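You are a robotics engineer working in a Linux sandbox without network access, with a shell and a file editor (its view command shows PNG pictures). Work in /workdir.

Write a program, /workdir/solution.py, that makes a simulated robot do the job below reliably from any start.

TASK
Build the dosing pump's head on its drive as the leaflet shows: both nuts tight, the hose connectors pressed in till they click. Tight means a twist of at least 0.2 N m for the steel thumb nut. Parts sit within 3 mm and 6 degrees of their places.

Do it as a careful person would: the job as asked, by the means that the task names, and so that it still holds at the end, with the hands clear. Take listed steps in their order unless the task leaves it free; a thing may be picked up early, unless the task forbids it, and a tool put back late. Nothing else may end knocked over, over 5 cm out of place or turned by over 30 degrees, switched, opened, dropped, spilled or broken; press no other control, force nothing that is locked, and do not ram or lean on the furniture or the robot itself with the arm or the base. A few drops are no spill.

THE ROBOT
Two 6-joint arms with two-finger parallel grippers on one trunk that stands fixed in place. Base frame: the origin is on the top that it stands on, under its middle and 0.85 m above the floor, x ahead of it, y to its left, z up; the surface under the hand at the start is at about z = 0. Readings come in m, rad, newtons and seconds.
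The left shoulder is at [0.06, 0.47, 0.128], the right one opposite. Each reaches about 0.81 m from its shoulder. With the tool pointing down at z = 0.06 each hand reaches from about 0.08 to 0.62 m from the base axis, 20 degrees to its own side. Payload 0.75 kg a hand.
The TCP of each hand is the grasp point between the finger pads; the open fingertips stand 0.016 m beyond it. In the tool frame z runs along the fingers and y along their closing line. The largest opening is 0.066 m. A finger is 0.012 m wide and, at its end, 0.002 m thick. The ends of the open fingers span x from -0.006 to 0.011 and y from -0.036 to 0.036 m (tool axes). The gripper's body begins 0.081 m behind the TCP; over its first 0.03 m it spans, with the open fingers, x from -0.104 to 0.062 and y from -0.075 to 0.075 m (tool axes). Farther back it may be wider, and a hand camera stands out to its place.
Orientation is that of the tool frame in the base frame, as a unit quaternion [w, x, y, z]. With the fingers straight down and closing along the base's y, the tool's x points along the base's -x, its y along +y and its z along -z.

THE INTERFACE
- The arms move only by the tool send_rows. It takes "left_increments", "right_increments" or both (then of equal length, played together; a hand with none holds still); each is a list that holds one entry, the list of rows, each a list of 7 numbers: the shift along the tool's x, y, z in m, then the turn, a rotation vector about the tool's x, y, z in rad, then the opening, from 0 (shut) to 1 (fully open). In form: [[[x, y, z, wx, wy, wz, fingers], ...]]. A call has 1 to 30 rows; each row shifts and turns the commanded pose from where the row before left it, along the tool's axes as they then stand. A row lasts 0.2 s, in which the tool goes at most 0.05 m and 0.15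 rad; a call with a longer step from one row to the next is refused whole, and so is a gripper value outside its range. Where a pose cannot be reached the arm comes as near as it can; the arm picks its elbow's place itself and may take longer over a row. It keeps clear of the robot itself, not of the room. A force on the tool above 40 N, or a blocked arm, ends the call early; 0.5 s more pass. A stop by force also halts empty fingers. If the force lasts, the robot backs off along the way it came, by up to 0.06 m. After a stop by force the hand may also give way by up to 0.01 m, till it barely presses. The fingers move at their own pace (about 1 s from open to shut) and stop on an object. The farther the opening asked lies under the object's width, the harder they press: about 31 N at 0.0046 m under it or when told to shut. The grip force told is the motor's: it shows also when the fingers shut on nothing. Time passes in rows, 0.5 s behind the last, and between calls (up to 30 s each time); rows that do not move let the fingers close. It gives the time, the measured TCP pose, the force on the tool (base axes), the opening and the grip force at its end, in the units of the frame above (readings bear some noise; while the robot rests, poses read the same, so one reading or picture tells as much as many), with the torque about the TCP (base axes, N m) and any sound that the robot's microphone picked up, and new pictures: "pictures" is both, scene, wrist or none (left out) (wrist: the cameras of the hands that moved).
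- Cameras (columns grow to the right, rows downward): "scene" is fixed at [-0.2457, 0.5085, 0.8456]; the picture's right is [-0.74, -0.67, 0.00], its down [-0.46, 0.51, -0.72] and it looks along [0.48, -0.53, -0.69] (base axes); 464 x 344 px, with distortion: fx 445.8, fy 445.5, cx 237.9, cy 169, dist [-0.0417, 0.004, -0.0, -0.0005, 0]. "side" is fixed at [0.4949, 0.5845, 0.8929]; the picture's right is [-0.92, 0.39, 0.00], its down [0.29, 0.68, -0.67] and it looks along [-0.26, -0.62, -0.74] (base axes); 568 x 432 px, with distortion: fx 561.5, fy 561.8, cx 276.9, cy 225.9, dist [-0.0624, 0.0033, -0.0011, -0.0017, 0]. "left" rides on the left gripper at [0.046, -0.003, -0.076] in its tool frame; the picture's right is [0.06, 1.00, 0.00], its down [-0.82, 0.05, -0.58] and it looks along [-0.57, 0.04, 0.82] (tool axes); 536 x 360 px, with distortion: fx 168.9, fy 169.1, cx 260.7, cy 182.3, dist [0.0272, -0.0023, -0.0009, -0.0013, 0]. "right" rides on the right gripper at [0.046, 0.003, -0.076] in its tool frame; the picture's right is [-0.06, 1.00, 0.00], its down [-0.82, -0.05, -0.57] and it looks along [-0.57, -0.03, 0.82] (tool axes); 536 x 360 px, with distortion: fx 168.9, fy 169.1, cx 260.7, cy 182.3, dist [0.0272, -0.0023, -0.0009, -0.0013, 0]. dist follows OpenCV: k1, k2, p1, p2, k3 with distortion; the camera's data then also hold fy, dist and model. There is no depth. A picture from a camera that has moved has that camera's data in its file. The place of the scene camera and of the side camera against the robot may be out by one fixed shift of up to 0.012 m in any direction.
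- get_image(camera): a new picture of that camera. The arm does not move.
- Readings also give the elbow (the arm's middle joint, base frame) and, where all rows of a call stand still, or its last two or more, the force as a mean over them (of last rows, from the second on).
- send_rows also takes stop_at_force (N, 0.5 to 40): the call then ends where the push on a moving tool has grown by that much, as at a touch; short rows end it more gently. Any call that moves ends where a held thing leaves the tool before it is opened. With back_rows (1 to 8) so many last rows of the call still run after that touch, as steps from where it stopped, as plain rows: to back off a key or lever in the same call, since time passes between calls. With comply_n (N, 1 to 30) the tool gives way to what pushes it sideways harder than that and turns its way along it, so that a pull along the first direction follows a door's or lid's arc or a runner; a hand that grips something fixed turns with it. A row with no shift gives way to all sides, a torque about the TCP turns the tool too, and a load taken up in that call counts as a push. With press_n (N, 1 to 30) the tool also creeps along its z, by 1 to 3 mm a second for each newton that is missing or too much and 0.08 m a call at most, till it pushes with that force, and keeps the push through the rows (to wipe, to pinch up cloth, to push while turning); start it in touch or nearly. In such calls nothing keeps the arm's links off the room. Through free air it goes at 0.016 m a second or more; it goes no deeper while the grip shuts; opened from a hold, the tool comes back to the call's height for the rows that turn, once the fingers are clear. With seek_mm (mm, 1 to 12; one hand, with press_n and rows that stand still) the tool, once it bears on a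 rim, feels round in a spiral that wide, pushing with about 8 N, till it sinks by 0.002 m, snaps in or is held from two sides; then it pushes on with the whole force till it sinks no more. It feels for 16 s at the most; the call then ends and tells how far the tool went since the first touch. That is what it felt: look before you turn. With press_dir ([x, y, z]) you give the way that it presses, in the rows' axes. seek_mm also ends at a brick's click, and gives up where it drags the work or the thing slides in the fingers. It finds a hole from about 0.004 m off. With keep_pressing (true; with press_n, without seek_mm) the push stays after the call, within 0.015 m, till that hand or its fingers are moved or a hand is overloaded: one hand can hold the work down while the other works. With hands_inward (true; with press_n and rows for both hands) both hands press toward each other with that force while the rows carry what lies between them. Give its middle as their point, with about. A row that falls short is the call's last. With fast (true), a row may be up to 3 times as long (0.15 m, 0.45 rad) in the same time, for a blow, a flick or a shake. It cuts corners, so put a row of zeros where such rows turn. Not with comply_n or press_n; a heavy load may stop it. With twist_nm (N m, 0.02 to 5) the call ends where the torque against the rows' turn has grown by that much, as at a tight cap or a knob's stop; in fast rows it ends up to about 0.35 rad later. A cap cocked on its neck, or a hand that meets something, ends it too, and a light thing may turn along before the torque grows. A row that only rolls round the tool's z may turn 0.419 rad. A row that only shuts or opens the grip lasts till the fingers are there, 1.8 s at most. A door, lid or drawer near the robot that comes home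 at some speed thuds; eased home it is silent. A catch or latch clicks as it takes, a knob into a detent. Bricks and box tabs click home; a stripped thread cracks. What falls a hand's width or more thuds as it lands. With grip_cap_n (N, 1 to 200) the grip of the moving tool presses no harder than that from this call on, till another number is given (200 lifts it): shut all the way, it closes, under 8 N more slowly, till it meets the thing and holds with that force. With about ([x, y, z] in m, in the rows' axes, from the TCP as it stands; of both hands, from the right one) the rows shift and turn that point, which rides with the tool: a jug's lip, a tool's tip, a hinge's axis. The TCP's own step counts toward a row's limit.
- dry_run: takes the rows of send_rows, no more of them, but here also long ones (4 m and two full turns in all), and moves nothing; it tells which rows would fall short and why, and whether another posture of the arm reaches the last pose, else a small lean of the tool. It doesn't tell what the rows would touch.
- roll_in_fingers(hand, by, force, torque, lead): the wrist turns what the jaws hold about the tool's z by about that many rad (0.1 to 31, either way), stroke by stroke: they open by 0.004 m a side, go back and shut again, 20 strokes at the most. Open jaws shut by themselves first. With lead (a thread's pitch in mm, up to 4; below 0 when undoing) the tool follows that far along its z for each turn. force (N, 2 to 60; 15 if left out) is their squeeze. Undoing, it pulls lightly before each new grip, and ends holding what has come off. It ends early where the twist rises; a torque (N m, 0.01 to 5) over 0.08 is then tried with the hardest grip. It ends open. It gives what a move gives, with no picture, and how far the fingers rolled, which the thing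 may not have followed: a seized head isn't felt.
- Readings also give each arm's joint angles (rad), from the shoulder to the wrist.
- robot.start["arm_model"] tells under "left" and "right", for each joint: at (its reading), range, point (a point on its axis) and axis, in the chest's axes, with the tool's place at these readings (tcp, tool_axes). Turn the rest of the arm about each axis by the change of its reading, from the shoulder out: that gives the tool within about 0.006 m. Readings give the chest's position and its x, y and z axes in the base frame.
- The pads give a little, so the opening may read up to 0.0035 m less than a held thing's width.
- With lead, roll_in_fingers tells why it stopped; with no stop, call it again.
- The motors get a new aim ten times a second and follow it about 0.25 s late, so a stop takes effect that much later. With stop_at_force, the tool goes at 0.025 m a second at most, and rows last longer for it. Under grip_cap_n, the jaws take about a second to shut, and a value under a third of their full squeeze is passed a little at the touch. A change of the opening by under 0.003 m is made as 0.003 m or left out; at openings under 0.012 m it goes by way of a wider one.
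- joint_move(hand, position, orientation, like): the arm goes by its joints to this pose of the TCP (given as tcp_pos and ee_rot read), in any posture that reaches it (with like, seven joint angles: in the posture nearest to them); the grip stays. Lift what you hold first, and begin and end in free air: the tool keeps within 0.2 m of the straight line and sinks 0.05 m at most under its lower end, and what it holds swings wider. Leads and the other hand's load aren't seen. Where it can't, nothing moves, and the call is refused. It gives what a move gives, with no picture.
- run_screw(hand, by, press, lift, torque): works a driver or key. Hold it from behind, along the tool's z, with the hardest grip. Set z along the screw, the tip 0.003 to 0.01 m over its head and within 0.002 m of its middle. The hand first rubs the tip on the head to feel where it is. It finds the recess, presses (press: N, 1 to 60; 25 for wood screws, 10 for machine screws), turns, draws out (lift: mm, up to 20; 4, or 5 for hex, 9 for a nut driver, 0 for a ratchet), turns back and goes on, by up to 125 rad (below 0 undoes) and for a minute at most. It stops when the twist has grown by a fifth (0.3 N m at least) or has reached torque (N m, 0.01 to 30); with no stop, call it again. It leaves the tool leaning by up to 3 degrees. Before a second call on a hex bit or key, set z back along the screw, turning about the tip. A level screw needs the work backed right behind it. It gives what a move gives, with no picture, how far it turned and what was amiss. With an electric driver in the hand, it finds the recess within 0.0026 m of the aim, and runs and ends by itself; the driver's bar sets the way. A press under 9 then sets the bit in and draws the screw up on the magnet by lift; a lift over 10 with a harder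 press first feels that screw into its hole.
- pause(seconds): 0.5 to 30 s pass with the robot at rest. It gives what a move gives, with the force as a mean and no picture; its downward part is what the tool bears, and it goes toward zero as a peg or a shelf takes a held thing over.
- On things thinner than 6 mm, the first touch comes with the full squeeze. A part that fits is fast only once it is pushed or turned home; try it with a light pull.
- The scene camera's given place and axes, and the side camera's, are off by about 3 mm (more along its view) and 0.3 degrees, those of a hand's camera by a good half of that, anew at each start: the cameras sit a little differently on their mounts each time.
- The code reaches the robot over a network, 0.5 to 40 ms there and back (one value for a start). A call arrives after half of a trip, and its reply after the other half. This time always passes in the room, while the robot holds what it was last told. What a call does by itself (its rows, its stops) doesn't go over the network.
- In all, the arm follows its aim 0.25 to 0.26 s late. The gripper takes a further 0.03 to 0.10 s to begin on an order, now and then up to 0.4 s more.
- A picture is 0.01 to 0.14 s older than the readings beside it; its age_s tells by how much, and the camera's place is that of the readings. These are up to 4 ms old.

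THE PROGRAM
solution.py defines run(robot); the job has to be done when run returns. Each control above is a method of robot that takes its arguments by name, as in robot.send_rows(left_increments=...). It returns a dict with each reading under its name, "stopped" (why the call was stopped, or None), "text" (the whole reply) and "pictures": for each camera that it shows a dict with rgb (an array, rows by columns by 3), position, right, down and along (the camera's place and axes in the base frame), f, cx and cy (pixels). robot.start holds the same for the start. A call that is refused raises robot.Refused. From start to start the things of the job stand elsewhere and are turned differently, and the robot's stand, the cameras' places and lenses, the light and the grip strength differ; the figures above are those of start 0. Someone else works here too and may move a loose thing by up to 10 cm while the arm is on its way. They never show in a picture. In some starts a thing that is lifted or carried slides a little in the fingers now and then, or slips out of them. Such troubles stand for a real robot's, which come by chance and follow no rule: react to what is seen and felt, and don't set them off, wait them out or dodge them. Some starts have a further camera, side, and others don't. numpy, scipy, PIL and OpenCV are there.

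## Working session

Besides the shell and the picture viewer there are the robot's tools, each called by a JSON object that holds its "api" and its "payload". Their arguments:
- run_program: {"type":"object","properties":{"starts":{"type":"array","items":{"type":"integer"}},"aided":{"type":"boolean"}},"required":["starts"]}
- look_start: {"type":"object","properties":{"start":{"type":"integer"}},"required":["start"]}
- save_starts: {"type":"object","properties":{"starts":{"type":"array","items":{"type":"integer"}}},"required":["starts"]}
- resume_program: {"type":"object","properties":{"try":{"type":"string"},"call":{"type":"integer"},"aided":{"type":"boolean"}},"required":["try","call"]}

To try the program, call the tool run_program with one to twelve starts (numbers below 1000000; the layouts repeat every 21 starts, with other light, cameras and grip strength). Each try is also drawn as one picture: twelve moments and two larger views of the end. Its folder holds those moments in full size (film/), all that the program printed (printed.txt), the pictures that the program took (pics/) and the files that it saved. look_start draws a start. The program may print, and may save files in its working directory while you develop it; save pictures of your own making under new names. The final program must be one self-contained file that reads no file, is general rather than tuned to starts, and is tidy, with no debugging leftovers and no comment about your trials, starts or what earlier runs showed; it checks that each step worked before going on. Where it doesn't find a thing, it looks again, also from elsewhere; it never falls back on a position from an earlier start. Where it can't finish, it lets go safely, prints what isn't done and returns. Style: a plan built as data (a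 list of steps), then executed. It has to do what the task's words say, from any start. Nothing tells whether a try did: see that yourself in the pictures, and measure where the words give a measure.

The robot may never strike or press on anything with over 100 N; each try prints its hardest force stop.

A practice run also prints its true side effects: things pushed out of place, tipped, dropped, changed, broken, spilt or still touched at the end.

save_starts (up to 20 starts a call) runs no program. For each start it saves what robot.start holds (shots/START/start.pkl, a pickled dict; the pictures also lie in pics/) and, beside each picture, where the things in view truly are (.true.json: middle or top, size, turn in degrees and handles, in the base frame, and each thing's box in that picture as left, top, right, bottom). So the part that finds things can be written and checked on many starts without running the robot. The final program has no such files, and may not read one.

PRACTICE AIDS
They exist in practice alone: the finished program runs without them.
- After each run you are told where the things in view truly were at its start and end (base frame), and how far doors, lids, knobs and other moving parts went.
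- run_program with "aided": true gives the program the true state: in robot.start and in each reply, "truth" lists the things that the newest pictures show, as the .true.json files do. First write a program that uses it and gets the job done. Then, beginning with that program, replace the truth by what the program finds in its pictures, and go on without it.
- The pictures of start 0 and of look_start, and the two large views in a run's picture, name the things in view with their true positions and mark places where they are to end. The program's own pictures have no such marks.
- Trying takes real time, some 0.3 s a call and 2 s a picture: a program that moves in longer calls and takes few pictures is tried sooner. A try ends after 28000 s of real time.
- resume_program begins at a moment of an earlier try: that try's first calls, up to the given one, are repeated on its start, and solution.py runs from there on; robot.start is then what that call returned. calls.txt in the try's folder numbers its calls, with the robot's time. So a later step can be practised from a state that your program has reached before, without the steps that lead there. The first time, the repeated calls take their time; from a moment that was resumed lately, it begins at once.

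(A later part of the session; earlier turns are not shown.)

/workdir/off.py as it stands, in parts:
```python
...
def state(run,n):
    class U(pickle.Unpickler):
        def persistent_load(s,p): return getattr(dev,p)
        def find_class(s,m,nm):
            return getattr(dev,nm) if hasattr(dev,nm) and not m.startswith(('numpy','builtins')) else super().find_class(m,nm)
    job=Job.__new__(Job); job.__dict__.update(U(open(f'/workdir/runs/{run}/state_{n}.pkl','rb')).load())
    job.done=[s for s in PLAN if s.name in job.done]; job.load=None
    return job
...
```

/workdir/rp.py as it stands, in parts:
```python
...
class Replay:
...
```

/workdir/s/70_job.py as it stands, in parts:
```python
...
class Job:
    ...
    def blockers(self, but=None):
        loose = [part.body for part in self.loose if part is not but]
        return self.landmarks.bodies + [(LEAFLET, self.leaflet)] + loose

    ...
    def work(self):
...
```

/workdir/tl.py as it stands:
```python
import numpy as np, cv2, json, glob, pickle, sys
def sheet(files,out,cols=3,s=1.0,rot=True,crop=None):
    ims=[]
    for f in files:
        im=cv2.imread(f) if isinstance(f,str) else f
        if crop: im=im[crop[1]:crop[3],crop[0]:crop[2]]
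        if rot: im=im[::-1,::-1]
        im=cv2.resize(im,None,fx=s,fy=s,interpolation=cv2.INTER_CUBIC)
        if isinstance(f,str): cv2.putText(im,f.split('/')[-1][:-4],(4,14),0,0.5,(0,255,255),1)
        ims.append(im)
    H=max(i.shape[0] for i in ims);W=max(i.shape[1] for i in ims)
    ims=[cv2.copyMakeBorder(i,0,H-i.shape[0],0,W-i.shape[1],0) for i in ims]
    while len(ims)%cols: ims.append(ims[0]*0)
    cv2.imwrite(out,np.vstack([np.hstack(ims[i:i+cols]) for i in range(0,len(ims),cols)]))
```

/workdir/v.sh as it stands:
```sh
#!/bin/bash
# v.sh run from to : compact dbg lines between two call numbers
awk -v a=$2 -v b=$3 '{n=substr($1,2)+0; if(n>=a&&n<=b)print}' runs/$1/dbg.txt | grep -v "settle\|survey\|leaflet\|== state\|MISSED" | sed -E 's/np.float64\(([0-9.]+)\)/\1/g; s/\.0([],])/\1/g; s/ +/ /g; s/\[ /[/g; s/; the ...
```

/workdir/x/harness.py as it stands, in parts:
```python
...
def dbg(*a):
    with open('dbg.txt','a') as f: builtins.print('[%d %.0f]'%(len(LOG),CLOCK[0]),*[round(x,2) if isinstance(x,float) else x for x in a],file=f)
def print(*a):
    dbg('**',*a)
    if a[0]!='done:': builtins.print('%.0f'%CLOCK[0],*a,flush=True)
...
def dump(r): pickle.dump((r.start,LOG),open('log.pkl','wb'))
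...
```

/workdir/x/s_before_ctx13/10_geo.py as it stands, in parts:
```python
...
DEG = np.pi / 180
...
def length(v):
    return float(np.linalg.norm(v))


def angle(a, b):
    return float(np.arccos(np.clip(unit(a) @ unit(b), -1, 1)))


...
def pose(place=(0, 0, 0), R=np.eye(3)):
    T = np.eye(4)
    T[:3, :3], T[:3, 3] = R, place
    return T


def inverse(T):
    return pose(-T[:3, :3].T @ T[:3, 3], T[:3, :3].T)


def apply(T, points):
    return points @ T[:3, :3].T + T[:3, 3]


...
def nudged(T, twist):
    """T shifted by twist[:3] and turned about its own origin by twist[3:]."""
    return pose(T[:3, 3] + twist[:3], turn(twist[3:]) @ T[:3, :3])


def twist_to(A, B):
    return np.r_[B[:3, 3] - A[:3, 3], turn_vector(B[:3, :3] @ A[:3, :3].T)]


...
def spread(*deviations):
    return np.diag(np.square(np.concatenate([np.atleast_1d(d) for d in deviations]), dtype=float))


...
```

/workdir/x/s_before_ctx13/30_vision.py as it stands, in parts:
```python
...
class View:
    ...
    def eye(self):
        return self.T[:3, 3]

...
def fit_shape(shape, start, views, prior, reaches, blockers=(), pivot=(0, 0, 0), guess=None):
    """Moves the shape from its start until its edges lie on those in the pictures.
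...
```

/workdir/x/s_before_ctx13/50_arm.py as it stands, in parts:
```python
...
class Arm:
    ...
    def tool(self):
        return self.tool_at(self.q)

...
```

```bash
cd /workdir && ./v.sh 035_start134 886 962 190 | head -64; echo; ./v.sh 035_start139 1293 1345 190 | head -42
```

```text
[886 711] == route connector 1 pressed in [-140.2 -95.1 14.9] [('right', 9, [-95, -235, 28], 42), ('right', 3.9, [-52, -48, 117], 0)] dry 317
[890 740] refit 1.0 0.84/53 0.81/52 [-0. 2.2 -0. ] [-0.4 -0. 0.6]
[892 742] refit 0.97 0.84/55 [-0.9 -0.2 -0.1] [0.1 0. 0.1]
[892 742] grip miss [-2.1 0.6 -0.4] 2.9 TRUE-est [0.8 -2.3 0.2] tilt 91/90
[894 743] refit 1.0 0.85/53 [0.3 0.3 0.1] [0.4 0. -0.2]
[894 743] grip miss [0.8 -0.2 0.4] 4.7 TRUE-est [0.4 -2.6 0.1] tilt 91/90
[895 744] gripped 12.3 33.3
[897 746] load 1.0 fit 0.89/33 [0.1 -0.2 0.1] [0. 0. -0.] at [-137.8 -92.1 45.1] TRUE-est [-0.6 -2.3 -0.1] tilt 91/90
[900 752] load 0.89 h0.90/62 fit 0.75/33 [-0.4 0.1 -0.1] [0.1 0.4 -0.2] at [-94.8 -236.9 52. ] TRUE-est [-0.5 -1.1 -0. ] tilt 2/1
[902 754] load 0.82 h0.88/56 fit 0.68/33 [-0.3 0.1 0. ] [0.1 0.3 -0.1] at [-94.7 -235.4 41.6] TRUE-est [-0.6 -1.6 -0.6] tilt 1/0
[903 755] stage 3 [-0.1, -2.2, 12.6] [0.9 -0.2 -0.8]
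[904 755] load 0.77 h0.78/45 fit 0.59/29 [-0.3 0.1 -0. ] [0.2 0.2 -0.3] at [-94.8 -235. 37. ] TRUE-est [0.4 -2.1 1. ] tilt 0/0
[904 755] tap [0. 0.] sunk 1.35 off [0.2 0.4] [-0.1, -2.2, 12.6]
[906 756] load 0.85 h0.89/60 fit 0.71/33 [-0.4 0.1 -0.1] [-0.1 -0.1 0.2] at [-94.2 -235.6 47.2] TRUE-est [-0.1 -1.4 -0.2] tilt 0/1
[908 758] load 0.84 h0.88/55 fit 0.72/33 [-0.3 0.2 0.1] [0.1 -0.1 -0.2] at [-95.2 -235.9 42.3] TRUE-est [-0.1 -1.1 -0.3] tilt 1/0
[909 759] stage 3 [-1.5, -2.6, 13.7] [-0.1 0.2 -0.4]
[910 759] load 0.78 h0.77/46 fit 0.65/29 [-0.4 0.1 -0. ] [-0. 0.4 0. ] at [-95.1 -235.5 36.9] TRUE-est [-0.3 -1.5 1.1] tilt 2/1
[910 759] tap [0.4 -0.8] sunk 1.39 off [-0.1 -0.1] [-1.5, -2.6, 13.7]
[912 760] load 0.86 h0.90/61 fit 0.72/33 [-0.3 0.1 -0.1] [0.1 -0.5 -0.2] at [-93.3 -236.3 49.6] TRUE-est [-1.1 -0.8 -0.6] tilt 2/1
[914 762] load 0.83 h0.87/55 fit 0.73/33 [-0.3 0.1 -0. ] [-0. 0.2 0.1] at [-95.8 -235.9 41.9] TRUE-est [-0.6 -1. 0.1] tilt 2/1
[916 763] load 0.82 h0.89/56 fit 0.66/33 [-0.4 0.1 0. ] [-0.2 0.3 0.3] at [-93.4 -236.7 43.1] TRUE-est [-1. -1.3 -0.1] tilt 1/0
[918 764] load 0.83 h0.88/56 fit 0.70/33 [-0.4 0.1 -0. ] [0. 0.6 -0. ] at [-94.6 -236.8 42.8] TRUE-est [-0.7 -1.2 0.2] tilt 1/0
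[919 765] stage 3 [-2.5, -1.3, 14.9] [-0.6 0.8 -1. ]
[920 765] load 0.82 h0.84/52 fit 0.55/29 [-0.2 0. 0.1] [-0.1 -0.1 0.1] at [-95.5 -235.4 36.9] TRUE-est [0.1 -1.6 1.1] tilt 4/1
[920 765] slid 0.57 [-0.3 0.1 0.2] 0 TRUE-est [0.2 -1.7 1.2] tilt 4/1
[920 765] tap [0.4 -1.2] sunk 1.44 off [-0.5 -0. ] [-2.5, -1.3, 14.9]
[922 766] load 0.84 h0.89/61 fit 0.71/33 [-0.4 0.1 -0.1] [-0.3 0.3 0.5] at [-95.2 -236.2 47.1] TRUE-est [-0.2 -1.8 -0.1] tilt 4/1
[924 768] load 0.81 h0.89/56 fit 0.60/33 [-0.3 0.1 -0. ] [-0.4 0.5 0.6] at [-95.3 -236.8 42.8] TRUE-est [-0.1 -1.2 0.2] tilt 5/0
[926 769] load 0.88 h0.89/55 fit 0.63/33 [-0.2 0.1 -0. ] [-0.2 0.6 0.3] at [-93. -236.3 42.1] TRUE-est [-0.4 -1.8 0.9] tilt 5/0
[928 770] load 0.82 h0.89/56 fit 0.66/33 [-0.4 0.1 0. ] [-0.4 0.6 0.7] at [-95.6 -236.3 42.1] TRUE-est [-0.8 -1.7 -0.1] tilt 5/0
[929 771] stage 3 [0.2, -3.8, 13.5] [-0.9 -0.5 -1.2]
[930 771] load 0.83 h0.79/49 fit 0.52/29 [-0.2 0.1 0. ] [-0.2 -0.3 0.3] at [-95.4 -236.3 36.6] TRUE-est [0.1 -1.7 1.4] tilt 4/1
[930 771] slid 0.54 [-0.2 0.1 0.2] -1 TRUE-est [0.1 -1.8 1.5] tilt 4/2
[930 771] tap [0.8 -1.2] sunk 1.72 off [-0.4 -0.9] [0.2, -3.8, 13.5]
[932 773] load 0.85 h0.89/60 fit 0.68/33 [-0.5 0.2 -0.1] [-0.1 0.2 0.2] at [-94.9 -236.8 47.1] TRUE-est [-0.4 -1.2 -0.1] tilt 4/1
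[934 774] load 0.82 h0.89/54 fit 0.68/33 [-0.3 0.1 0. ] [-0.3 0.8 0.5] at [-92.1 -236.9 43.2] TRUE-est [-0.2 -1.2 -0.2] tilt 5/1
[936 775] load 0.82 h0.85/56 fit 0.65/33 [-0.3 0.1 -0. ] [-0.1 0.3 0.2] at [-96. -236.7 41.4] TRUE-est [-0.3 -1.2 0.6] tilt 5/1
[938 776] load 0.82 h0.89/55 fit 0.61/33 [-0.2 0.1 -0. ] [-0.2 0.2 0.3] at [-93.2 -236.9 43. ] TRUE-est [-0.2 -1.2 -0. ] tilt 5/0
[939 777] stage 3 [0.4, -4.5, 13.4] [-1.1 0.4 -0.9]
[940 777] load 0.82 h0.80/47 fit 0.54/29 [-0.2 0.1 0. ] [-0. -0.2 0.1] at [-95.4 -235.9 36.6] TRUE-est [0. -2. 1.4] tilt 6/0
[940 777] slid 0.55 [-0.3 0.2 0.1] -1 TRUE-est [0.1 -2.1 1.4] tilt 6/1
[940 777] tap [0.8 -1.2] sunk 1.7 off [-0.4 -0.5] [0.4, -4.5, 13.4]
[942 779] load 0.85 h0.88/61 fit 0.74/33 [-0.4 0.1 0. ] [-0.2 0.3 0.3] at [-95.6 -235.8 47.3] TRUE-est [-0.7 -1.2 -0.3] tilt 6/0
[944 780] load 0.83 h0.87/61 fit 0.70/33 [-0.3 0.1 -0. ] [-0.1 1. 0.1] at [-98.1 -233.3 41.9] TRUE-est [-0.2 -1.6 0.1] tilt 6/1
[946 781] load 0.83 h0.87/57 fit 0.66/33 [-0.2 0.2 -0. ] [-0.1 0.4 0.2] at [-94.4 -234.3 42.7] TRUE-est [-0.9 -1.7 0.3] tilt 5/0
[948 782] load 0.82 h0.87/58 fit 0.69/33 [-0.4 0.1 0. ] [-0. 0.5 0.1] at [-96. -234.1 42.2] TRUE-est [-0.3 -1.8 -0.2] tilt 5/0
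[949 784] stage 3 [1.5, 0.8, 4.7] [-0.8 0.6 -2.5]
[950 785] stage 5.2 [0.5, 0.2, 4.3] [-0.5 0.6 -4.6]
[951 786] stage 7.5 [-6.6, -0.4, 2.9] [-0.4 0.7 -6.1]
[952 786] load 0.8 h0.75/48 fit 0.49/23 [-0.3 0. 0. ] [0.1 0. -0.2] at [-96. -233. 30.9] TRUE-est [-0.2 -2. 1.1] tilt 5/1
[952 786] slid 0.54 [-0.4 -0.3 0.1] 1 TRUE-est [-0.4 -2.3 1.1] tilt 5/1
[952 786] tap [-0.8 1.2] sunk 7.38 off [-1. 2.4] [-6.6, -0.4, 2.9]
[954 787] load 0.86 h0.87/62 fit 0.72/33 [-0.4 0.1 -0.1] [-0.3 0.5 0.4] at [-95.9 -233.8 48.7] TRUE-est [-0.3 -1.1 0.3] tilt 5/0
[956 788] load 0.81 h0.89/55 fit 0.68/33 [-0.4 0.1 -0. ] [-0.3 0.5 0.4] at [-95.1 -237.2 42.4] TRUE-est [-0.3 -1.8 0.6] tilt 5/0
[958 790] load 0.81 h0.88/55 fit 0.62/33 [-0.4 0.2 0.1] [-0.1 0.2 0.1] at [-93.5 -236.7 42.6] TRUE-est [0.1 -1.4 0.4] tilt 5/1
[959 791] stage 3 [0.4, -3.7, 12.1] [-0.4 -0.1 -0.8]
[960 791] load 0.78 h0.82/46 fit 0.56/29 [-0.2 0. 0. ] [-0.1 -0.2 0.1] at [-95. -236.1 36.8] TRUE-est [-0.4 -1.9 1.2] tilt 5/1
[960 791] tap [0.8 -1.2] sunk 1.47 off [0. -0.7] [0.4, -3.7, 12.1]
[962 792] load 0.85 h0.90/61 fit 0.71/33 [-0.5 0.1 -0.1] [-0. 0.3 0.1] at [-94.6 -236.1 48.3] TRUE-est [-0.8 -1.9 -0.3] tilt 5/0

[1293 767] == route connector 2 pressed in [-11.1 -135.7 14.7] [('right', 7.7, [-95, -235, 28], 42), ('right', 3.9, [-52, 46, 117], 0)] dry 696
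[1295 780] refit 0.89 0.98/51 0.84/49 [-0.6 -0. -0. ] [-0.3 -0.4 0.3]
[1297 781] refit 0.89 0.94/51 [0.1 -0. -0.1] [-0.1 -0.1 0.1]
[1297 781] grip miss [-1. -0.1 -0.3] 4.1 TRUE-est [0.6 -0.2 0.5] tilt 91/90
[1298 783] gripped 12.3 32.8
[1300 784] load 0.8 fit 0.99/31 [-0.1 -0.3 -0.1] [-0. -0.2 0. ] at [-12.5 -136.6 44.2] TRUE-est [0.5 0.6 0.8] tilt 91/89
[1304 789] load 0.87 h0.98/56 fit 0.88/31 [-0.2 -0. -0. ] [-0. -0.2 0.1] at [-94.4 -232.7 51.5] TRUE-est [-0.6 0.7 -0.5] tilt 1/1
[1306 791] load 0.82 h0.97/39 fit 0.88/31 [-0.2 -0.1 -0.1] [-0. -0.1 0. ] at [-94.3 -235.9 42.3] TRUE-est [-0.7 -0.1 -0.3] tilt 1/0
[1308 792] load 0.81 h0.95/35 fit 0.86/31 [-0.1 -0.1 -0.2] [-0. 0.2 0. ] at [-94.9 -235.6 42.1] TRUE-est [-0.1 0.6 -0.1] tilt 1/0
[1309 793] stage 3 [-1.8, -0.8, 13.7] [-0.1 0.1 -0.3]
[1310 793] load 0.79 h0.93/26 fit 0.87/27 [-0.5 -0.1 -0.1] [0.2 0.1 -0.3] at [-94.7 -235.5 37.9] TRUE-est [-1.3 1.5 0.1] tilt 2/1
[1310 793] tap [0. 0.] sunk 0.44 off [0.3 -0.1] [-1.8, -0.8, 13.7]
[1312 794] load 0.85 h0.98/51 fit 0.91/31 [-0.1 -0.1 -0.1] [0.2 0.4 -0.3] at [-95.5 -234.6 46.9] TRUE-est [-0.5 0.6 0.1] tilt 3/0
[1314 796] load 0.8 h0.92/39 fit 0.91/31 [-0.2 -0. -0.2] [0.2 0.4 -0.4] at [-96.2 -234.5 43.1] TRUE-est [-0.8 0.5 -0.1] tilt 3/0
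[1315 797] stage 3 [-2.3, -1.4, 15.7] [1.1 -0.4 -0.8]
[1316 797] load 0.75 h0.89/28 fit 0.88/27 [-0.4 -0. -0.1] [0.5 0.3 -0.8] at [-93.8 -235.7 37.5] TRUE-est [-1.2 0.7 0.5] tilt 7/1
[1316 797] tap [-0.8 0.4] sunk 0.81 off [1.2 -0.3] [-2.3, -1.4, 15.7]
[1318 798] load 0.84 h0.97/52 fit 0.81/31 [-0.4 -0.1 -0.1] [0.4 0.6 -0.6] at [-94.3 -235.3 46.2] TRUE-est [-0.7 0.3 -0.2] tilt 8/1
[1320 800] load 0.87 h0.92/39 fit 0.80/31 [-0.3 -0.1 -0.1] [0.6 0.5 -0.9] at [-95.2 -235. 42.7] TRUE-est [-0.8 1. 0.3] tilt 8/1
[1321 801] stage 3 [-1.7, 2.7, 9.9] [0.7 -0.1 -0.7]
[1322 801] load 0.82 h0.86/25 fit 0.87/27 [-0.2 -0. -0.2] [0.5 0.1 -0.7] at [-95.5 -235.7 37.5] TRUE-est [-0.5 0.7 0.5] tilt 8/1
[1322 801] tap [-0.8 0.4] sunk 0.8 off [-0.5 -0.3] [-1.7, 2.7, 9.9]
[1324 802] load 0.9 h0.98/53 fit 0.83/31 [-0.4 -0. -0.1] [0.5 0.6 -0.8] at [-94.8 -235.8 47.5] TRUE-est [-1.2 0.8 0.5] tilt 8/0
[1326 803] load 0.83 h0.92/32 fit 0.80/31 [-0.3 -0. -0.1] [0.5 0.4 -0.9] at [-96.4 -234.1 42.6] TRUE-est [-0.6 0.1 0.4] tilt 9/0
[1327 805] stage 3 [-3.1, 0.2, 10.1] [0.7 -0.6 -1. ]
[1328 805] load 0.81 h0.83/26 fit 0.86/27 [-0.3 0. -0.1] [0.5 0.4 -0.8] at [-94.5 -235.4 37.4] TRUE-est [-1.5 0.4 0.6] tilt 10/0
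[1328 805] tap [-0.8 0.8] sunk 0.89 off [0.5 -0. ] [-3.1, 0.2, 10.1]
[1330 806] load 0.86 h0.97/54 fit 0.79/31 [-0.3 -0. -0.1] [0.6 0.4 -0.9] at [-94.4 -234.9 47.1] TRUE-est [-0.6 -0.1 -0.1] tilt 10/0
[1332 807] load 0.86 h0.93/39 fit 0.77/31 [-0.4 -0. -0.1] [0.6 0.6 -0.9] at [-95.7 -235.6 43. ] TRUE-est [-1.3 0.6 0. ] tilt 10/0
[1334 808] load 0.84 h0.96/31 fit 0.73/31 [-0.3 -0. -0.1] [0.5 0.3 -0.8] at [-96. -234.5 41.9] TRUE-est [-1. 0.5 0.1] tilt 10/0
[1335 809] stage 3 [-2.6, 1.2, 11.8] [0.5 0.6 -0.4]
[1336 809] load 0.8 h0.95/19 fit 0.84/27 [-0.3 0. -0.1] [0.4 0.3 -0.7] at [-96. -233.9 37.5] TRUE-est [-1. 0.9 0.5] tilt 10/0
[1336 809] tap [-0.8 1.2] sunk 0.8 off [-1. 1.5] [-2.6, 1.2, 11.8]
[1338 811] load 0.82 h0.96/45 fit 0.78/31 [-0.3 -0. -0.1] [0.6 0.5 -0.9] at [-95.8 -233.6 46. ] TRUE-est [-1.2 0.6 -0. ] tilt 10/0
[1340 812] load 0.79 h0.94/35 fit 0.75/31 [-0.3 -0. -0.1] [0.6 0.4 -1. ] at [-96.3 -233.9 43.3] TRUE-est [-0.7 0.9 -0.3] tilt 10/0
[1342 813] load 0.8 h0.93/29 fit 0.79/31 [-0.4 -0. -0.1] [0.5 0.6 -0.8] at [-96.5 -234.9 41.8] TRUE-est [-0.5 -0.1 0.2] tilt 10/0
[1343 814] stage 3 [-3.5, 0.8, 12.9] [0.3 0.2 -0.6]
[1344 814] load 0.82 h0.85/24 fit 0.84/27 [-0.3 -0. -0.1] [0.6 0.3 -0.9] at [-95.5 -235.2 37.4] TRUE-est [-0.5 1.2 0.6] tilt 11/0
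[1344 814] tap [-1.2 0.4] sunk 0.87 off [-0.5 0.2] [-3.5, 0.8, 12.9]
```

```bash
cd /workdir && python3 t15.py 035_start134:894,899,904,952,1412 035_start139:1301,1305,1310,1354 "crop=(200,130,340,270)" s=3 cols=3 && cat x/harness.py | grep -n -A16 "def true_of"; grep -n -B1 -A22 "^def stops" s/60_plan.py; grep -n -A22 "^class Seat" s/60_plan.py
```

```text
31:def true_of(job,part,T):
32-    c=[t for t in TRUE.get('last',[]) if KIND.get(t['name'])==part.kind]
33-    if not c: return ''
34-    p=apply(T,np.array(MIDDLE.get(part.kind,(0,0,0)),float)); t=min(c,key=lambda t:length(apply(true_frame(),np.array(t['centre'])*1000)-p))
35-    return 'TRUE-est %s tilt %d/%.0f'%((apply(true_frame(),np.array(t['centre'])*1000)-p).round(1),t['tilt'],angle(T[:3,2],Z)/DEG)
36-def truth(job):
37-    if 'all' not in TRUE: return
38-    seen={(t['name'],tuple(t['centre'])):t for t in TRUE['all'][-250:] if t['name'] in KIND}
39-    for t in seen.values():
40-        p=apply(true_frame(),np.array(t['centre'])*1000)
41-        m=[q for q in job.loose if q.kind==KIND[t['name']] and length((q.place-p)[:2])<16]
42-        if p[2]<70 and not m: dbg('MISSED',t['name'],p,t['tilt'])
43-        elif m and abs(m[0].tilt/DEG-t['tilt'])>10: dbg('TILT',t['name'],p,t['tilt'],m[0].tilt/DEG)
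44-NAMES=('Arm','Part','Calibration','Chain','Transfer','Step','Load','Handle')
45-def save_state(job,name):
46-    robots=[(a,a.robot,a.reply) for a in job.arms.values()]
47-    for a,_,r in robots: a.robot=None; a.reply={k:v for k,v in r.items() if k!='pictures'}
218-
219:def stops(kind, lying):
220-    """Seats on the board at which a part can be set down to be gripped anew."""
221-    if kind == 'connector' and not lying:
222-        return [Seat(turned_poses(kind, pose((*hole, BLOCK_TOP + 8.3)), ANY_YAW), depth=10, drop=1.5,
223-                     holder=Group([(BLOCK, np.eye(4))]), fee=fee)
224-                for hole, fee in zip(BLOCK_HOLES, (0, 4))]
225-    rest = next(rest for rest in RESTS[kind] if rest.tilt == 90 * lying)
226-    spots = [pose((x, y, BOARD_TOP + rest.height), rest.axes(0))
227-             for y in (-135, 135, -190, 190, -245, 245) for x in (-10, -70, 50)]
228-    if lying or kind == 'cassette':
229-        return [Seat(turned_poses(kind, spot, [yaw])) for spot in spots for yaw in range(0, 360, 45)]
230-    return [Seat(turned_poses(kind, spot, range(0, 360, 30))) for spot in spots]
231-
232-
233-class Planner:
234-    """Finds grips and routes for one part among the other bodies, shunning tool poses at which it has failed."""
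235-
236-    def __init__(self, arms, bodies, shunned):
237-        self.arms, self.bodies, self.shunned, self.known, self.grips = arms, bodies, shunned, {}, cache(grips)
238-
239-    def stance(self, arm, tool, away, opening, bound):
240-        """The cost of taking up the tool pose from a place that is shifted by away; infinite if it can't be."""
241-        key = (arm.hand, opening, *np.round(tool[:3, 3], 1), *np.round(np.r_[tool[:3, :3].ravel(), away], 2))
80:class Seat:
81-    """A place to which a part can be taken."""
82-    poses: list             # in which the part may sit there
83-    depth: float = 0.0      # how far above the seat the part begins to engage
84-    drop: float = 0.0       # how far above the seat it is let go, to slide down by itself
85-    lean: float = STEEPEST  # the most that the tool may lean there
86-    holder: object = None   # the shape against which the part is lined up
87-    fee: float = 0.0        # for a seat that is hard to see
88-
89-    def holds(self, part):
90-        """Whether the part is engaged here."""
91-        off = part.place - self.poses[0][:3, 3]
92-        return length(off[:2]) < 2.5 and -9 < off[2] < self.depth + 2
93-
94-
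95-def turned_poses(kind, T, yaws):
96-    """T turned about the upright by each of the yaws; a roller may also stand on its other end."""
97-    ends = (np.eye(4), OTHER_END) if kind == 'roller' else (np.eye(4),)
98-    return [nudged(T, np.r_[0, 0, 0, yaw * DEG * Z]) @ end for end in ends for yaw in yaws]
99-
100-
101-@dataclass
102-class Transfer:
```

View /workdir/v/a.png

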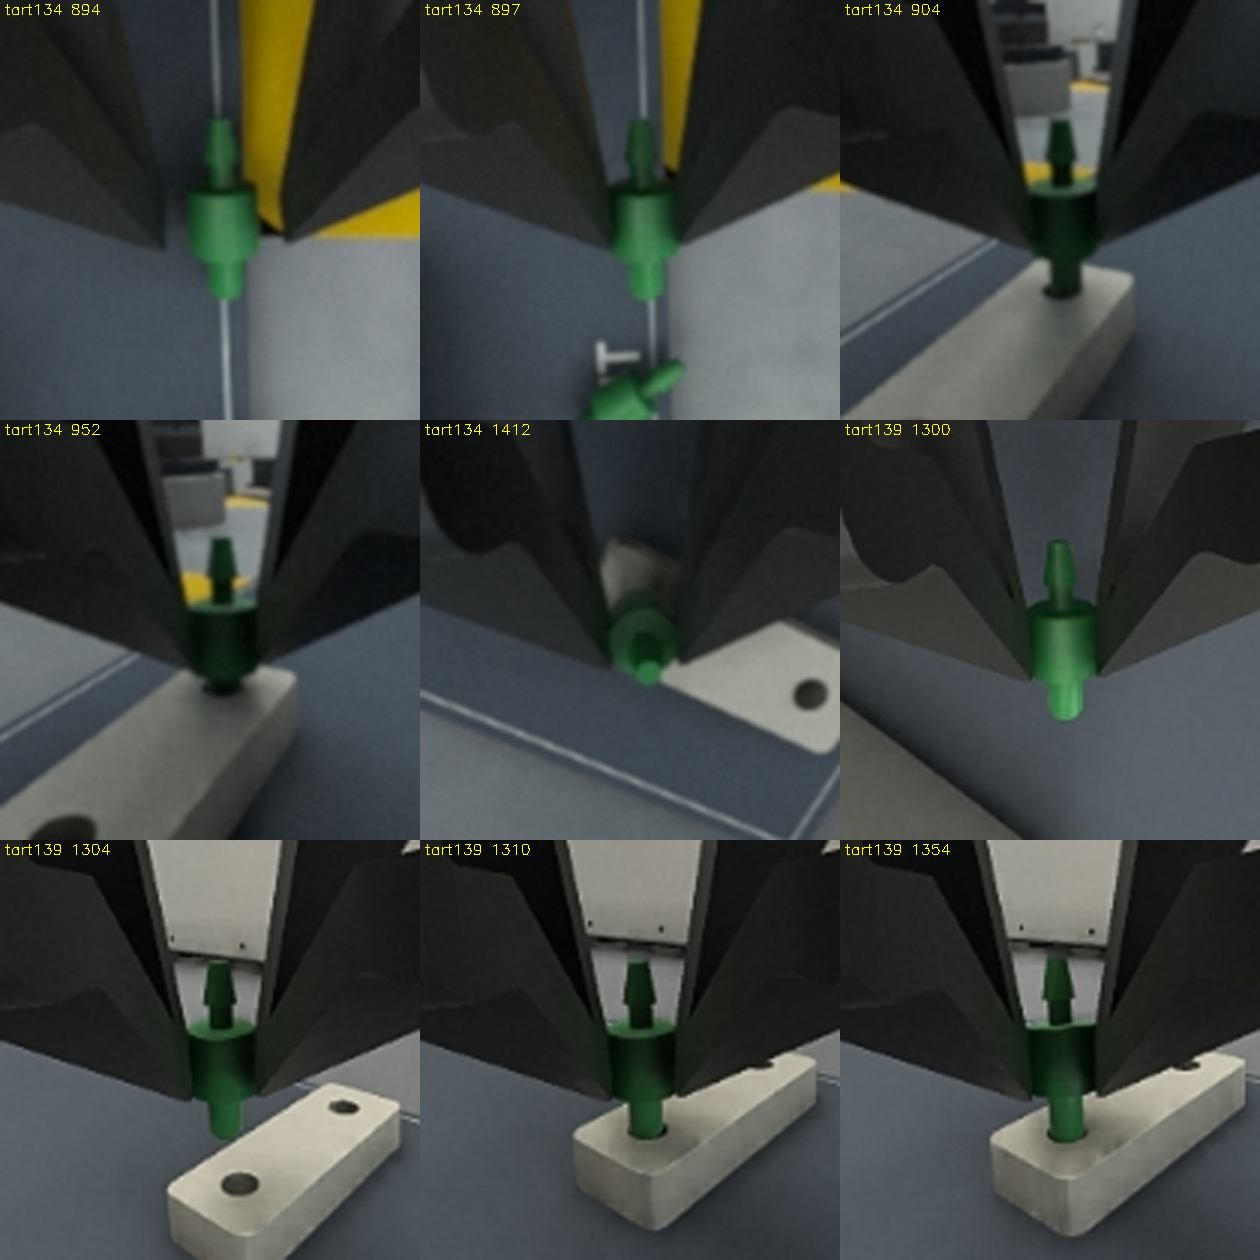

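```bash
cd /workdir && cat rp.py; grep -n -A52 "^def fit_shape" s/30_vision.py; grep -n -A14 "^class Fit" s/30_vision.py; sed -n 1,30p x/harness.py; sed -n 44,100p x/harness.py
```

```text
"""replay robot: feeds logged replies (from call index k on) whatever the arguments"""
from off import *
import dev
class Done(BaseException): pass
class Replay:
    class Refused(Exception): pass
    def __init__(s,run,k=0,end=None):
        s.start,s.L=load(run); s.k=k; s.end=end or len(s.L)
    def __getattr__(s,name):
        def call(**kw):
            if name=='dry_run' and s.L[s.k][0]!='dry_run': return {'text':'ok'}
            while name!='dry_run' and s.L[s.k][0]=='dry_run': s.k+=1
            if s.k>=s.end: raise Done
            assert s.L[s.k][0]==name,(s.k,name,s.L[s.k][0])
            s.k+=1; return s.L[s.k-1][2]
        return call
dev.truth=lambda job:None; dev.true_of=lambda *a:''; dev.checkpoint=lambda job:None; dev.extra=lambda r:''
128:def fit_shape(shape, start, views, prior, reaches, blockers=(), pivot=(0, 0, 0), guess=None):
129-    """Moves the shape from its start until its edges lie on those in the pictures.
130-
131-    prior is the covariance of the twist about pivot, a point in the shape's frame. The search
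132-    begins at guess, if there is one.
133-    """
134-    anchor, back = start @ pose(pivot), pose(-np.array(pivot, float))
135-    stiffness, here = np.linalg.inv(prior), anchor if guess is None else guess @ pose(pivot)
136-    weight, pull, hits = np.zeros((6, 6)), np.zeros(6), np.zeros(0)
137-    for reach in reaches:
138-        matches = [(view, view.match(shape, here @ back, blockers, reach)) for view in views]
139-        matches = [(view, found) for view, found in matches if found]
140-        if not matches:
141-            return Fit(start, 0.0, 0, np.zeros((6, 6)), np.zeros(6))
142-        for tolerance in np.maximum(reach * np.array([.5, .35, .25]), .45):
143-            rows, misses, trust = [], [], []
144-            for view, (points, pixels, normals, strength) in matches:
145-                points = apply(here @ back, points)
146-                seen = view.project(points)
147-                slope = ((view.project(points + .01 * np.eye(3)[:, None]) - seen) * normals).sum(2).T / .01
148-                rows.append(np.c_[slope, np.cross(points - here[:3, 3], slope)])
149-                misses.append(((pixels - seen) * normals).sum(1))
150-                trust.append(strength)
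151-            rows, misses, trust = np.vstack(rows), np.concatenate(misses), np.concatenate(trust)
152-            hits = trust / (1 + (misses / .9) ** 4)
153-            trust = trust / (1 + (misses / tolerance) ** 2) ** 2 / (2 * tolerance) ** 2
154-            weight, pull = rows.T @ (trust[:, None] * rows), rows.T @ (trust * misses)
155-            step = np.linalg.solve(weight + stiffness, pull + stiffness @ twist_to(here, anchor))
156-            here, pull = nudged(here, step), pull - weight @ step
157-    return Fit(here @ back, float(hits.mean()), len(hits), weight, pull)
106:class Fit:
107-    T: np.ndarray
108-    score: float          # share of the visible edge points that met an edge in the picture
109-    count: int            # number of visible edge points
110-    weight: np.ndarray    # what the edges alone tell about the twist: inverse covariance
111-    pull: np.ndarray      # ... and the weight times the twist that they still ask for
112-
113-    @property
114-    def merit(self):
115-        return self.score ** 2 * self.count
116-
117-    @property
118-    def firm(self):
119-        """Whether other things can be measured against the shape."""
120-        return self.count > 20 and self.score > SEEN


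# ---- development harness
import pickle, time, os, sys, traceback, builtins
np.set_printoptions(precision=1, suppress=True, linewidth=200)
LOG=[]; CLOCK=[0]; OFFSET=[0]; RESUME=None; STOP=None; TRUE={}
def dbg(*a):
    with open('dbg.txt','a') as f: builtins.print('[%d %.0f]'%(len(LOG),CLOCK[0]),*[round(x,2) if isinstance(x,float) else x for x in a],file=f)
def print(*a):
    dbg('**',*a)
    if a[0]!='done:': builtins.print('%.0f'%CLOCK[0],*a,flush=True)
def note(r):
    t=r.get('truth')
    if t: TRUE['last']=t['things'] if isinstance(t,dict) else t; TRUE.setdefault('all',[]).extend(TRUE['last'])
class Logged:
    def __init__(s,robot): s._r=robot; s.start=robot.start; s.Refused=robot.Refused; note(robot.start)
    def __getattr__(s,name):
        def call(**k):
            t=time.time(); r=getattr(s._r,name)(**k); CLOCK[0]=r.get('clock',CLOCK[0]); note(r)
            c=dict(r); c['pictures']={n:{**p,'rgb':cv2.imencode('.png',p['rgb'])[1]} for n,p in r.get('pictures',{}).items()}
            LOG.append((name,k,c,time.time()-t))
            if 'heard' in r.get('text','') or r.get('stopped'): dbg('   !!',extra(r)[:150])
            return r
        return call
def extra(r): return ' | '.join(l for l in r['text'].split('\n') if l and not l.startswith(('left_','right_','chest','clock','right joints','left joints','pictures','truth')))
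KIND={'pump rotor': 'rotor', 'rotor disc': 'disc', 'pump roller': 'roller', 'steel thumb nut': 'nut', 'tube cassette': 'cassette', 'pump cover': 'cover', 'hose connector': 'connector'}
MIDDLE={'rotor':(0,0,12.4),'cassette':(-8,0,29.5),'cover':(0,0,12.8)}
def true_frame():
    d=[t for t in TRUE['all'] if t['name']=='pump drive'][0]; yaw=(d['yaw']+90)*DEG
    return inverse(pose(np.r_[d['centre'][:2],0]*1000+5*turn(yaw*Z)[:,0],turn(yaw*Z)))
NAMES=('Arm','Part','Calibration','Chain','Transfer','Step','Load','Handle')
def save_state(job,name):
    robots=[(a,a.robot,a.reply) for a in job.arms.values()]
    for a,_,r in robots: a.robot=None; a.reply={k:v for k,v in r.items() if k!='pictures'}
    d={k:v for k,v in job.__dict__.items() if k not in('robot','views')}; d['done']=[s.name for s in job.done]; d['call']=len(LOG)+OFFSET[0]
    class P(pickle.Pickler):
        def persistent_id(s,o):
            if isinstance(o,type) and o.__name__ in NAMES: return o.__name__
    with open(f'state_{name}.pkl','wb') as f: P(f).dump(d)
    for a,rb,r in robots: a.robot=rb; a.reply=r
    dbg('== state',name,'call',d['call'],'cpu',round(time.process_time()))
def load_state(job,path):
    class U(pickle.Unpickler):
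        def persistent_load(s,p): return globals()[p]
    job.__dict__.update(U(open(path,'rb')).load()); OFFSET[0]=job.call
    job.done=[s for s in PLAN if s.name in job.done]
    for a in job.arms.values(): a.robot=job.robot; a.reply={**a.reply,**job.robot.start}
def dump(r): pickle.dump((r.start,LOG),open('log.pkl','wb'))
def checkpoint(job):
    save_state(job,len(job.done)); dump(job.robot)
    if STOP is not None and len(job.done)>=STOP: raise KeyboardInterrupt
_run=run
def run(robot):
    r=Logged(robot); t=time.time()
    if RESUME:
        def init(s,robot): s.robot=robot; load_state(s,RESUME)
        Job.__init__=init; Job.set_up=lambda s:None
    try: _run(r)
    except KeyboardInterrupt: pass
    except Exception: dbg(traceback.format_exc()); traceback.print_exc(file=sys.stdout)
    finally:
        dump(r); builtins.print('sim',round(CLOCK[0]),'real',round(time.time()-t),'in calls',round(sum(l[3] for l in LOG)),'pictures',sum(l[0]=='get_image' for l in LOG),'cpu',round(time.process_time()))
```

```bash
cd /workdir && cat off.py | head -30; cat > t43.py <<'E'
"""t43.py RUN : replays the connector steps and compares other priors in see_load with the true tilt"""
from rp import *
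import dev
run=sys.argv[1]
dev.dbg=lambda *a:None
job=state(run,12) if 'state' in globals() else None
robot=Replay(run,job.call); job.robot=robot
for a in job.arms.values(): a.robot=robot
old_look=Job.look; last={}
def look(s,arm,holder=None,shot=None):
    last['view']=old_look(s,arm,holder,shot); return last['view']
Job.look=look
old=Job.see_load; rec=[]
def see(s,holder=None,first=False):
    hold=s.load.hold.copy()
    old(s,holder,first)
    view,load,part=last['view'],s.load,s.load.part
    t=robot.L[robot.k-1][2].get('truth') or []
    t=t['things'] if isinstance(t,dict) else t
    p=apply(inverse(s.calibration.base),part.place)
    t=[x for x in t if x['name']=='hose connector' and length(np.array(x['centre'])*1000-p)<15]
    if not t or part.tilt>.5: return
    axes,centre=np.kron(np.eye(2),view.tool[:3,:3]),np.array(load.handle.centre,float)
    row=[robot.k,t[0]['tilt'],part.tilt/DEG]
    for r in ([.03,.05,.04],[.08,.05,.08],[.15,.08,.15],[.15,.15,.15]):
        f=fit_shape(part.shape,view.tool@hold,[view],axes@spread([1.2,.5,.8],r)@axes.T,(5,3,2,1.5),s.blockers(part),centre)
        row+=[angle(f.T[:3,2],Z)/DEG,f.score]
    rec.append(row)
Job.see_load=see
job.set_up=lambda:None
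try: job.work()
except (Done,AssertionError) as e: print(run,'end',robot.k,len(robot.L),repr(e))
pickle.dump(np.array(rec),open(f'v/t43_{run}.pkl','wb'))
E
grep -n "^def " off.py
```

```text
"""offline access to a run: job state + views"""
from dev import *
import dev
def state(run,n):
    class U(pickle.Unpickler):
        def persistent_load(s,p): return getattr(dev,p)
        def find_class(s,m,nm):
            return getattr(dev,nm) if hasattr(dev,nm) and not m.startswith(('numpy','builtins')) else super().find_class(m,nm)
    job=Job.__new__(Job); job.__dict__.update(U(open(f'/workdir/runs/{run}/state_{n}.pkl','rb')).load())
    job.done=[s for s in PLAN if s.name in job.done]; job.load=None
    return job
def shot_at(L,i):
    while not L[i-1][2].get('pictures'): i-=1
    h=L[i-1][1]['camera']; j=i-1
    while L[j][0]=='get_image': j-=1
    r=L[j][2]; return Shot(h,L[i-1][2]['pictures'][h],np.array(r[h+'_joint angles'])[JOINTS],1000*r[h+'_opening']),L[i-1][2].get('truth')
def things(t): return t['things'] if isinstance(t,dict) else t
def frame(st):
    d=[t for t in things(st['truth']) if t['name']=='pump drive'][0]; yaw=(d['yaw']+90)*DEG
    return inverse(pose(np.r_[d['centre'][:2],0]*1000+5*turn(yaw*Z)[:,0],turn(yaw*Z)))
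4:def state(run,n):
12:def shot_at(L,i):
17:def things(t): return t['things'] if isinstance(t,dict) else t
18:def frame(st):
```

```bash
cd /workdir && nproc && (ls -d runs/035_start* | xargs -n1 basename | timeout 560 xargs -P 6 -I{} sh -c 'OMP_NUM_THREADS=1 python3 t43.py {} 2>&1 | grep -v "^done\|^setback" | tail -3'); ls v/t43_* | wc -l
```

```text
2
11
```

```bash
cd /workdir && python3 - <<'E'
import glob,pickle,numpy as np
np.set_printoptions(precision=2,suppress=True,linewidth=200)
A=[]
for f in sorted(glob.glob('v/t43_*')):
    a=pickle.load(open(f,'rb')); A.append(a)
    if '139' in f or '134' in f: print(f); print(a[::4].round(2)[:22])
A=np.vstack(A); low=A[:,1]<=2
for k,name in zip((2,3,5,7,9),('used','base','.08','.15/.08','.15')):
    print(name,'upright: est tilt mean %.1f p95 %.1f max %.1f'%(A[low,k].mean(),np.percentile(A[low,k],95),A[low,k].max()),' tilted: err %.1f'%np.abs(A[~low,k]-A[~low,1]).mean(),low.sum(),(~low).sum())
E
```

```text
v/t43_035_start134.pkl
[[1402.      0.      0.88    0.88    0.58    0.9     0.58    1.43    0.61    1.69    0.6 ]
 [1412.      1.      0.35    0.35    0.62    0.35    0.65    0.16    0.65    0.04    0.68]
 [1492.      1.      0.35    0.35    0.79    0.61    0.78    0.74    0.79    1.57    0.78]
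 [1502.      1.      0.24    0.24    0.91    0.32    0.91    0.34    0.91    0.31    0.92]
 [1854.      1.      0.38    0.38    0.65    0.38    0.64    0.52    0.57    0.61    0.57]
 [1864.      1.      0.09    0.09    0.71    0.1     0.71    0.23    0.7     0.4     0.64]
 [1945.      1.      0.47    0.47    0.88    0.77    0.88    0.95    0.89    1.      0.88]
 [1955.      1.      0.15    0.15    0.88    0.09    0.88    0.15    0.88    0.18    0.88]]
used upright: est tilt mean 0.6 p95 1.6 max 2.8  tilted: err 1.5 316 2
base upright: est tilt mean 0.6 p95 1.6 max 2.8  tilted: err 1.5 316 2
.08 upright: est tilt mean 0.7 p95 1.7 max 2.8  tilted: err 1.5 316 2
.15/.08 upright: est tilt mean 0.8 p95 1.9 max 3.0  tilted: err 1.6 316 2
.15 upright: est tilt mean 1.0 p95 2.4 max 4.2  tilted: err 1.5 316 2
```

```bash
cd /workdir && ls v/t43_* | tr '\n' ' '; timeout 500 python3 t43.py 035_start139 2>&1 | tail -5; python3 - <<'E'
import glob,pickle,numpy as np
np.set_printoptions(precision=2,suppress=True,linewidth=200)
a=pickle.load(open('v/t43_035_start139.pkl','rb')); print(a[(a[:,0]>1300)&(a[:,0]<1430)][::2].round(2))
E
```

```text
v/t43_035_start128.pkl v/t43_035_start130.pkl v/t43_035_start133.pkl v/t43_035_start134.pkl v/t43_035_start135.pkl v/t43_035_start138.pkl v/t43_035_start141.pkl v/t43_035_start142.pkl v/t43_035_start143.pkl v/t43_035_start144.pkl v/t43_035_start145.pkl done: connector 1 pressed in
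setback: the connector does not go onto its seat
done: connector 2 pressed in
[[1304.      1.      0.55    0.55    0.88    0.56    0.88    0.65    0.88    0.83    0.88]
 [1308.      1.      0.2     0.2     0.86    0.2     0.86    0.33    0.86    0.44    0.86]
 [1312.      3.      0.49    0.49    0.91    0.55    0.91    0.72    0.91    1.      0.91]
 [1316.      7.      0.88    0.88    0.88    0.92    0.9     0.84    0.9     1.32    0.91]
 [1320.      8.      0.64    0.64    0.8     0.8     0.81    0.92    0.82    2.06    0.85]
 [1324.      8.      0.38    0.38    0.83    0.38    0.83    0.22    0.84    1.48    0.88]
 [1328.     10.      0.14    0.14    0.86    0.16    0.86    0.2     0.87    0.76    0.87]
 [1332.     10.      0.3     0.3     0.77    0.4     0.77    0.96    0.78    2.35    0.78]
 [1336.     10.      0.4     0.4     0.84    0.26    0.84    0.33    0.84    0.83    0.85]
 [1340.     10.      0.15    0.15    0.75    0.1     0.75    0.6     0.77    2.96    0.78]
 [1344.     11.      0.46    0.46    0.84    0.6     0.85    0.66    0.85    1.36    0.85]
 [1348.     12.      0.36    0.36    0.77    0.46    0.77    0.92    0.77    2.54    0.82]
 [1352.     11.      0.08    0.08    0.72    0.11    0.73    0.8     0.75    2.51    0.75]
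 [1356.     12.      0.49    0.49    0.73    0.69    0.73    0.53    0.75    1.93    0.8 ]
 [1360.     12.      0.34    0.34    0.74    0.22    0.74    0.73    0.75    2.45    0.79]
 [1364.     12.      0.37    0.37    0.83    0.36    0.84    0.18    0.84    1.04    0.85]
 [1368.     13.      0.44    0.44    0.73    0.58    0.73    1.08    0.74    2.38    0.77]
 [1372.     12.      0.7     0.7     0.75    0.67    0.76    0.13    0.77    1.31    0.81]
 [1376.     14.      0.18    0.18    0.82    0.36    0.83    0.63    0.83    1.89    0.83]
 [1380.     14.      0.26    0.26    0.71    0.07    0.71    0.5     0.71    1.64    0.72]
 [1384.     14.      0.21    0.21    0.7     0.19    0.7     0.83    0.71    2.16    0.74]
 [1388.     13.      1.14    1.14    0.67    1.12    0.67    0.85    0.68    0.25    0.7 ]
 [1392.     13.      0.59    0.59    0.81    0.47    0.81    0.32    0.81    1.29    0.82]
 [1396.     14.      0.36    0.36    0.69    0.29    0.69    0.9     0.7     2.61    0.73]
 [1400.     14.      0.21    0.21    0.83    0.19    0.83    0.29    0.83    1.02    0.84]
 [1404.     14.      0.49    0.49    0.68    0.67    0.68    0.89    0.7     2.56    0.74]
 [1408.     14.      0.29    0.29    0.82    0.2     0.81    0.73    0.81    1.89    0.82]
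 [1412.     14.      0.23    0.23    0.69    0.24    0.69    0.92    0.7     2.59    0.73]
 [1416.     14.      0.22    0.22    0.81    0.25    0.81    0.31    0.82    1.34    0.82]
 [1420.     14.      0.16    0.16    0.69    0.37    0.69    0.61    0.7     1.98    0.73]
 [1424.     14.      0.56    0.56    0.7     0.45    0.7     0.34    0.71    2.3     0.71]]
```

```bash
cd /workdir && python3 - <<'E'
s=open('t43.py').read()
a=s.index("    for r in ([.03"); b=s.index("    rec.append")
s=s[:a]+'''    start=view.tool@hold
    def fit_within(prior, down=0, along=0, pitch=0):
        slide = np.r_[along * view.tool[:3, 0] - down * Z, pitch * view.tool[:3, 1]]
        guess = nudged(start @ pose(centre), slide) @ pose(-centre)
        return fit_shape(part.shape, start, [view], prior, (5, 3, 2, 1.5), s.blockers(part), centre, guess)
    f=fit_within(axes @ spread([1.2, .5, .8], [.03, .05, .04]) @ axes.T); row+=[f.score]
    prior = axes @ spread([2, .7, 1], [.04, .25, .05]) @ axes.T + spread([0, 0, 6], [0] * 3)
    for sl in [(0,0,0),(1,0,.2),(1,0,-.2)]:
        f=fit_within(prior,*sl); row+=[(axes.T @ twist_to(start @ pose(centre), f.T @ pose(centre)))[4]/DEG,f.score]
'''+s[b:]
open('t44.py','w').write(s.replace('t43','t44'))
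E
(for r in 139 128; do OMP_NUM_THREADS=1 timeout 500 python3 t44.py 035_start$r >/dev/null 2>&1 & done; wait); python3 - <<'E'
import glob,pickle,numpy as np
np.set_printoptions(precision=2,suppress=True,linewidth=200)
a=pickle.load(open('v/t44_035_start139.pkl','rb')); print(a[(a[:,0]>1300)&(a[:,0]<1400)][::3].round(2)); print(a[(a[:,0]<1300)|(a[:,0]>1500)][::3].round(2))
a=pickle.load(open('v/t44_035_start128.pkl','rb')); print(a[::3].round(2))
E
```

```text
[[1304.      1.      0.55    0.88   -0.85    0.88   -0.82    0.88   -0.86    0.88]
 [1310.      2.      0.55    0.87    1.44    0.87    1.41    0.87    1.39    0.87]
 [1316.      7.      0.88    0.88    2.87    0.86    3.      0.86    3.05    0.86]
 [1322.      8.      0.76    0.87    0.      0.87    0.02    0.87    0.02    0.87]
 [1328.     10.      0.14    0.86    1.55    0.88    1.59    0.88    1.63    0.88]
 [1334.     10.      0.13    0.73    6.47    0.78    6.49    0.77    6.04    0.78]
 [1340.     10.      0.15    0.75    5.4     0.81    5.31    0.81    5.28    0.81]
 [1346.     11.      0.09    0.72    7.8     0.84    7.85    0.84    7.89    0.84]
 [1352.     11.      0.08    0.72    7.52    0.82    7.47    0.82    7.43    0.82]
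 [1358.     12.      0.14    0.72    7.8     0.83    7.7     0.83    7.65    0.83]
 [1364.     12.      0.37    0.83    2.36    0.87    2.38    0.87    2.44    0.87]
 [1370.     12.      0.84    0.8     3.26    0.86    3.37    0.86    3.43    0.86]
 [1376.     14.      0.18    0.82    3.05    0.78    3.      0.78    3.05    0.78]
 [1382.     14.      0.28    0.71    3.27    0.71    3.3     0.71    3.27    0.71]
 [1388.     13.      1.14    0.67    5.94    0.74    6.08    0.75    5.93    0.75]
 [1394.     13.      0.94    0.69    8.05    0.79    7.12    0.78    7.11    0.78]]
[[ 895.      0.      2.      0.73    0.46    0.74    0.47    0.74    0.42    0.75]
 [ 903.      2.      0.53    0.73    0.98    0.82    0.98    0.82    0.98    0.82]
 [ 980.      1.      0.4     0.94    1.25    0.94    1.24    0.94    1.23    0.94]
 [ 988.      2.      0.38    0.92   -0.41    0.93   -0.38    0.93   -0.45    0.93]
 [1610.      1.      1.74    0.74   -0.14    0.75   -0.11    0.75   -0.15    0.75]
 [1618.      1.      0.14    0.67    0.01    0.68    0.03    0.68    0.03    0.68]
 [1697.      0.      0.72    0.93    1.06    0.96    1.12    0.96    1.1     0.96]
 [1705.      1.      0.79    0.93   -0.03    0.93    0.      0.93   -0.05    0.93]]
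[[ 864.      1.      1.46    0.87   -1.04    0.88   -1.1     0.88   -1.07    0.88]
 [ 872.      1.      0.07    0.77   -1.52    0.85   -1.53    0.85   -1.48    0.85]
 [ 947.      1.      1.08    0.82    1.58    0.83    1.61    0.84    1.61    0.85]
 [ 955.      2.      0.72    0.8     3.9     0.83    3.73    0.83   -0.99    0.79]
 [1318.      0.      1.47    0.73    0.39    0.71    0.37    0.71    0.39    0.71]
 [1326.      1.      0.63    0.68    0.87    0.65    0.89    0.65    0.88    0.65]
 [1404.      1.      0.87    0.7     1.02    0.86    1.19    0.86   -2.92    0.83]
 [1410.      1.      0.66    0.71    1.78    0.88    1.79    0.88   -3.31    0.83]
 [1417.      1.      0.21    0.8     1.34    0.88    1.38    0.88   -0.73    0.8 ]
 [1423.      2.      0.51    0.79    2.88    0.87    2.95    0.88    2.13    0.91]
 [1429.      1.      0.81    0.7     3.2     0.87    3.19    0.87   -1.14    0.76]
 [1435.      1.      0.33    0.81    2.74    0.88    2.71    0.88   -0.16    0.78]
 [1443.      1.      0.23    0.8     2.61    0.85   -1.45    0.83   -1.21    0.79]]
```

```bash
cd /workdir && python3 - <<'E'
import glob,re,numpy as np
series=[]; rejected=[]
for f in sorted(glob.glob('runs/03[35]_*/dbg.txt')):
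    cur=[]; name=''
    for l in open(f):
        if '== route' in l:
            if cur: series.append(cur)
            cur=[]; name=l.split('route')[1].split()[0]
        m=re.search(r' tap \[([^\]]*)\] sunk (\S+) off \[([^\]]*)\]',l)
        if m:
            aim,sunk,off=np.array(m[1].split(),float),float(m[2]),np.array(m[3].split(),float)
            cur.append((aim,sunk,off))
            if sunk>3 and np.hypot(*off)>2: rejected.append((f[9:17],name,sunk,off))
    if cur: series.append(cur)
print(len(series),np.bincount([len(s) for s in series])); print(rejected)
for g in (0,.2,.3,.4,.6):
    e=[]
    for s in series:
        d=np.zeros(2)
        for k,(aim,sunk,off) in enumerate(s):
            r=off-aim
            if k and sunk<3: e.append(r-d)
            d=d+g*(r-d)
    print(g,len(e),np.sqrt((np.array(e)**2).sum(1).mean()).round(2))
E
```

```text
338 [  0 301  28   5   1   0   1   0   0   0   0   0   0   0   0   0   2]
[('start109', 'connector', 8.37, array([0.3, 2.2])), ('start130', 'connector', 8.77, array([-0.2,  3.2])), ('start130', 'connector', 8.05, array([0.1, 3.1])), ('start130', 'connector', 7.73, array([0.3, 3.2])), ('start130', 'connector', 6.75, array([-0.4,  2.6])), ('start130', 'connector', 6.93, array([0.2, 2.6])), ('start130', 'connector', 8.16, array([-0.1,  2.1])), ('start134', 'connector', 7.38, array([-1. ,  2.4])), ('start134', 'connector', 8.87, array([-1.2,  2.4])), ('start134', 'connector', 7.63, array([-1.3,  2.6]))]
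0 36 1.31
0.2 36 1.09
0.3 36 1.08
0.4 36 1.08
0.6 36 1.13
```

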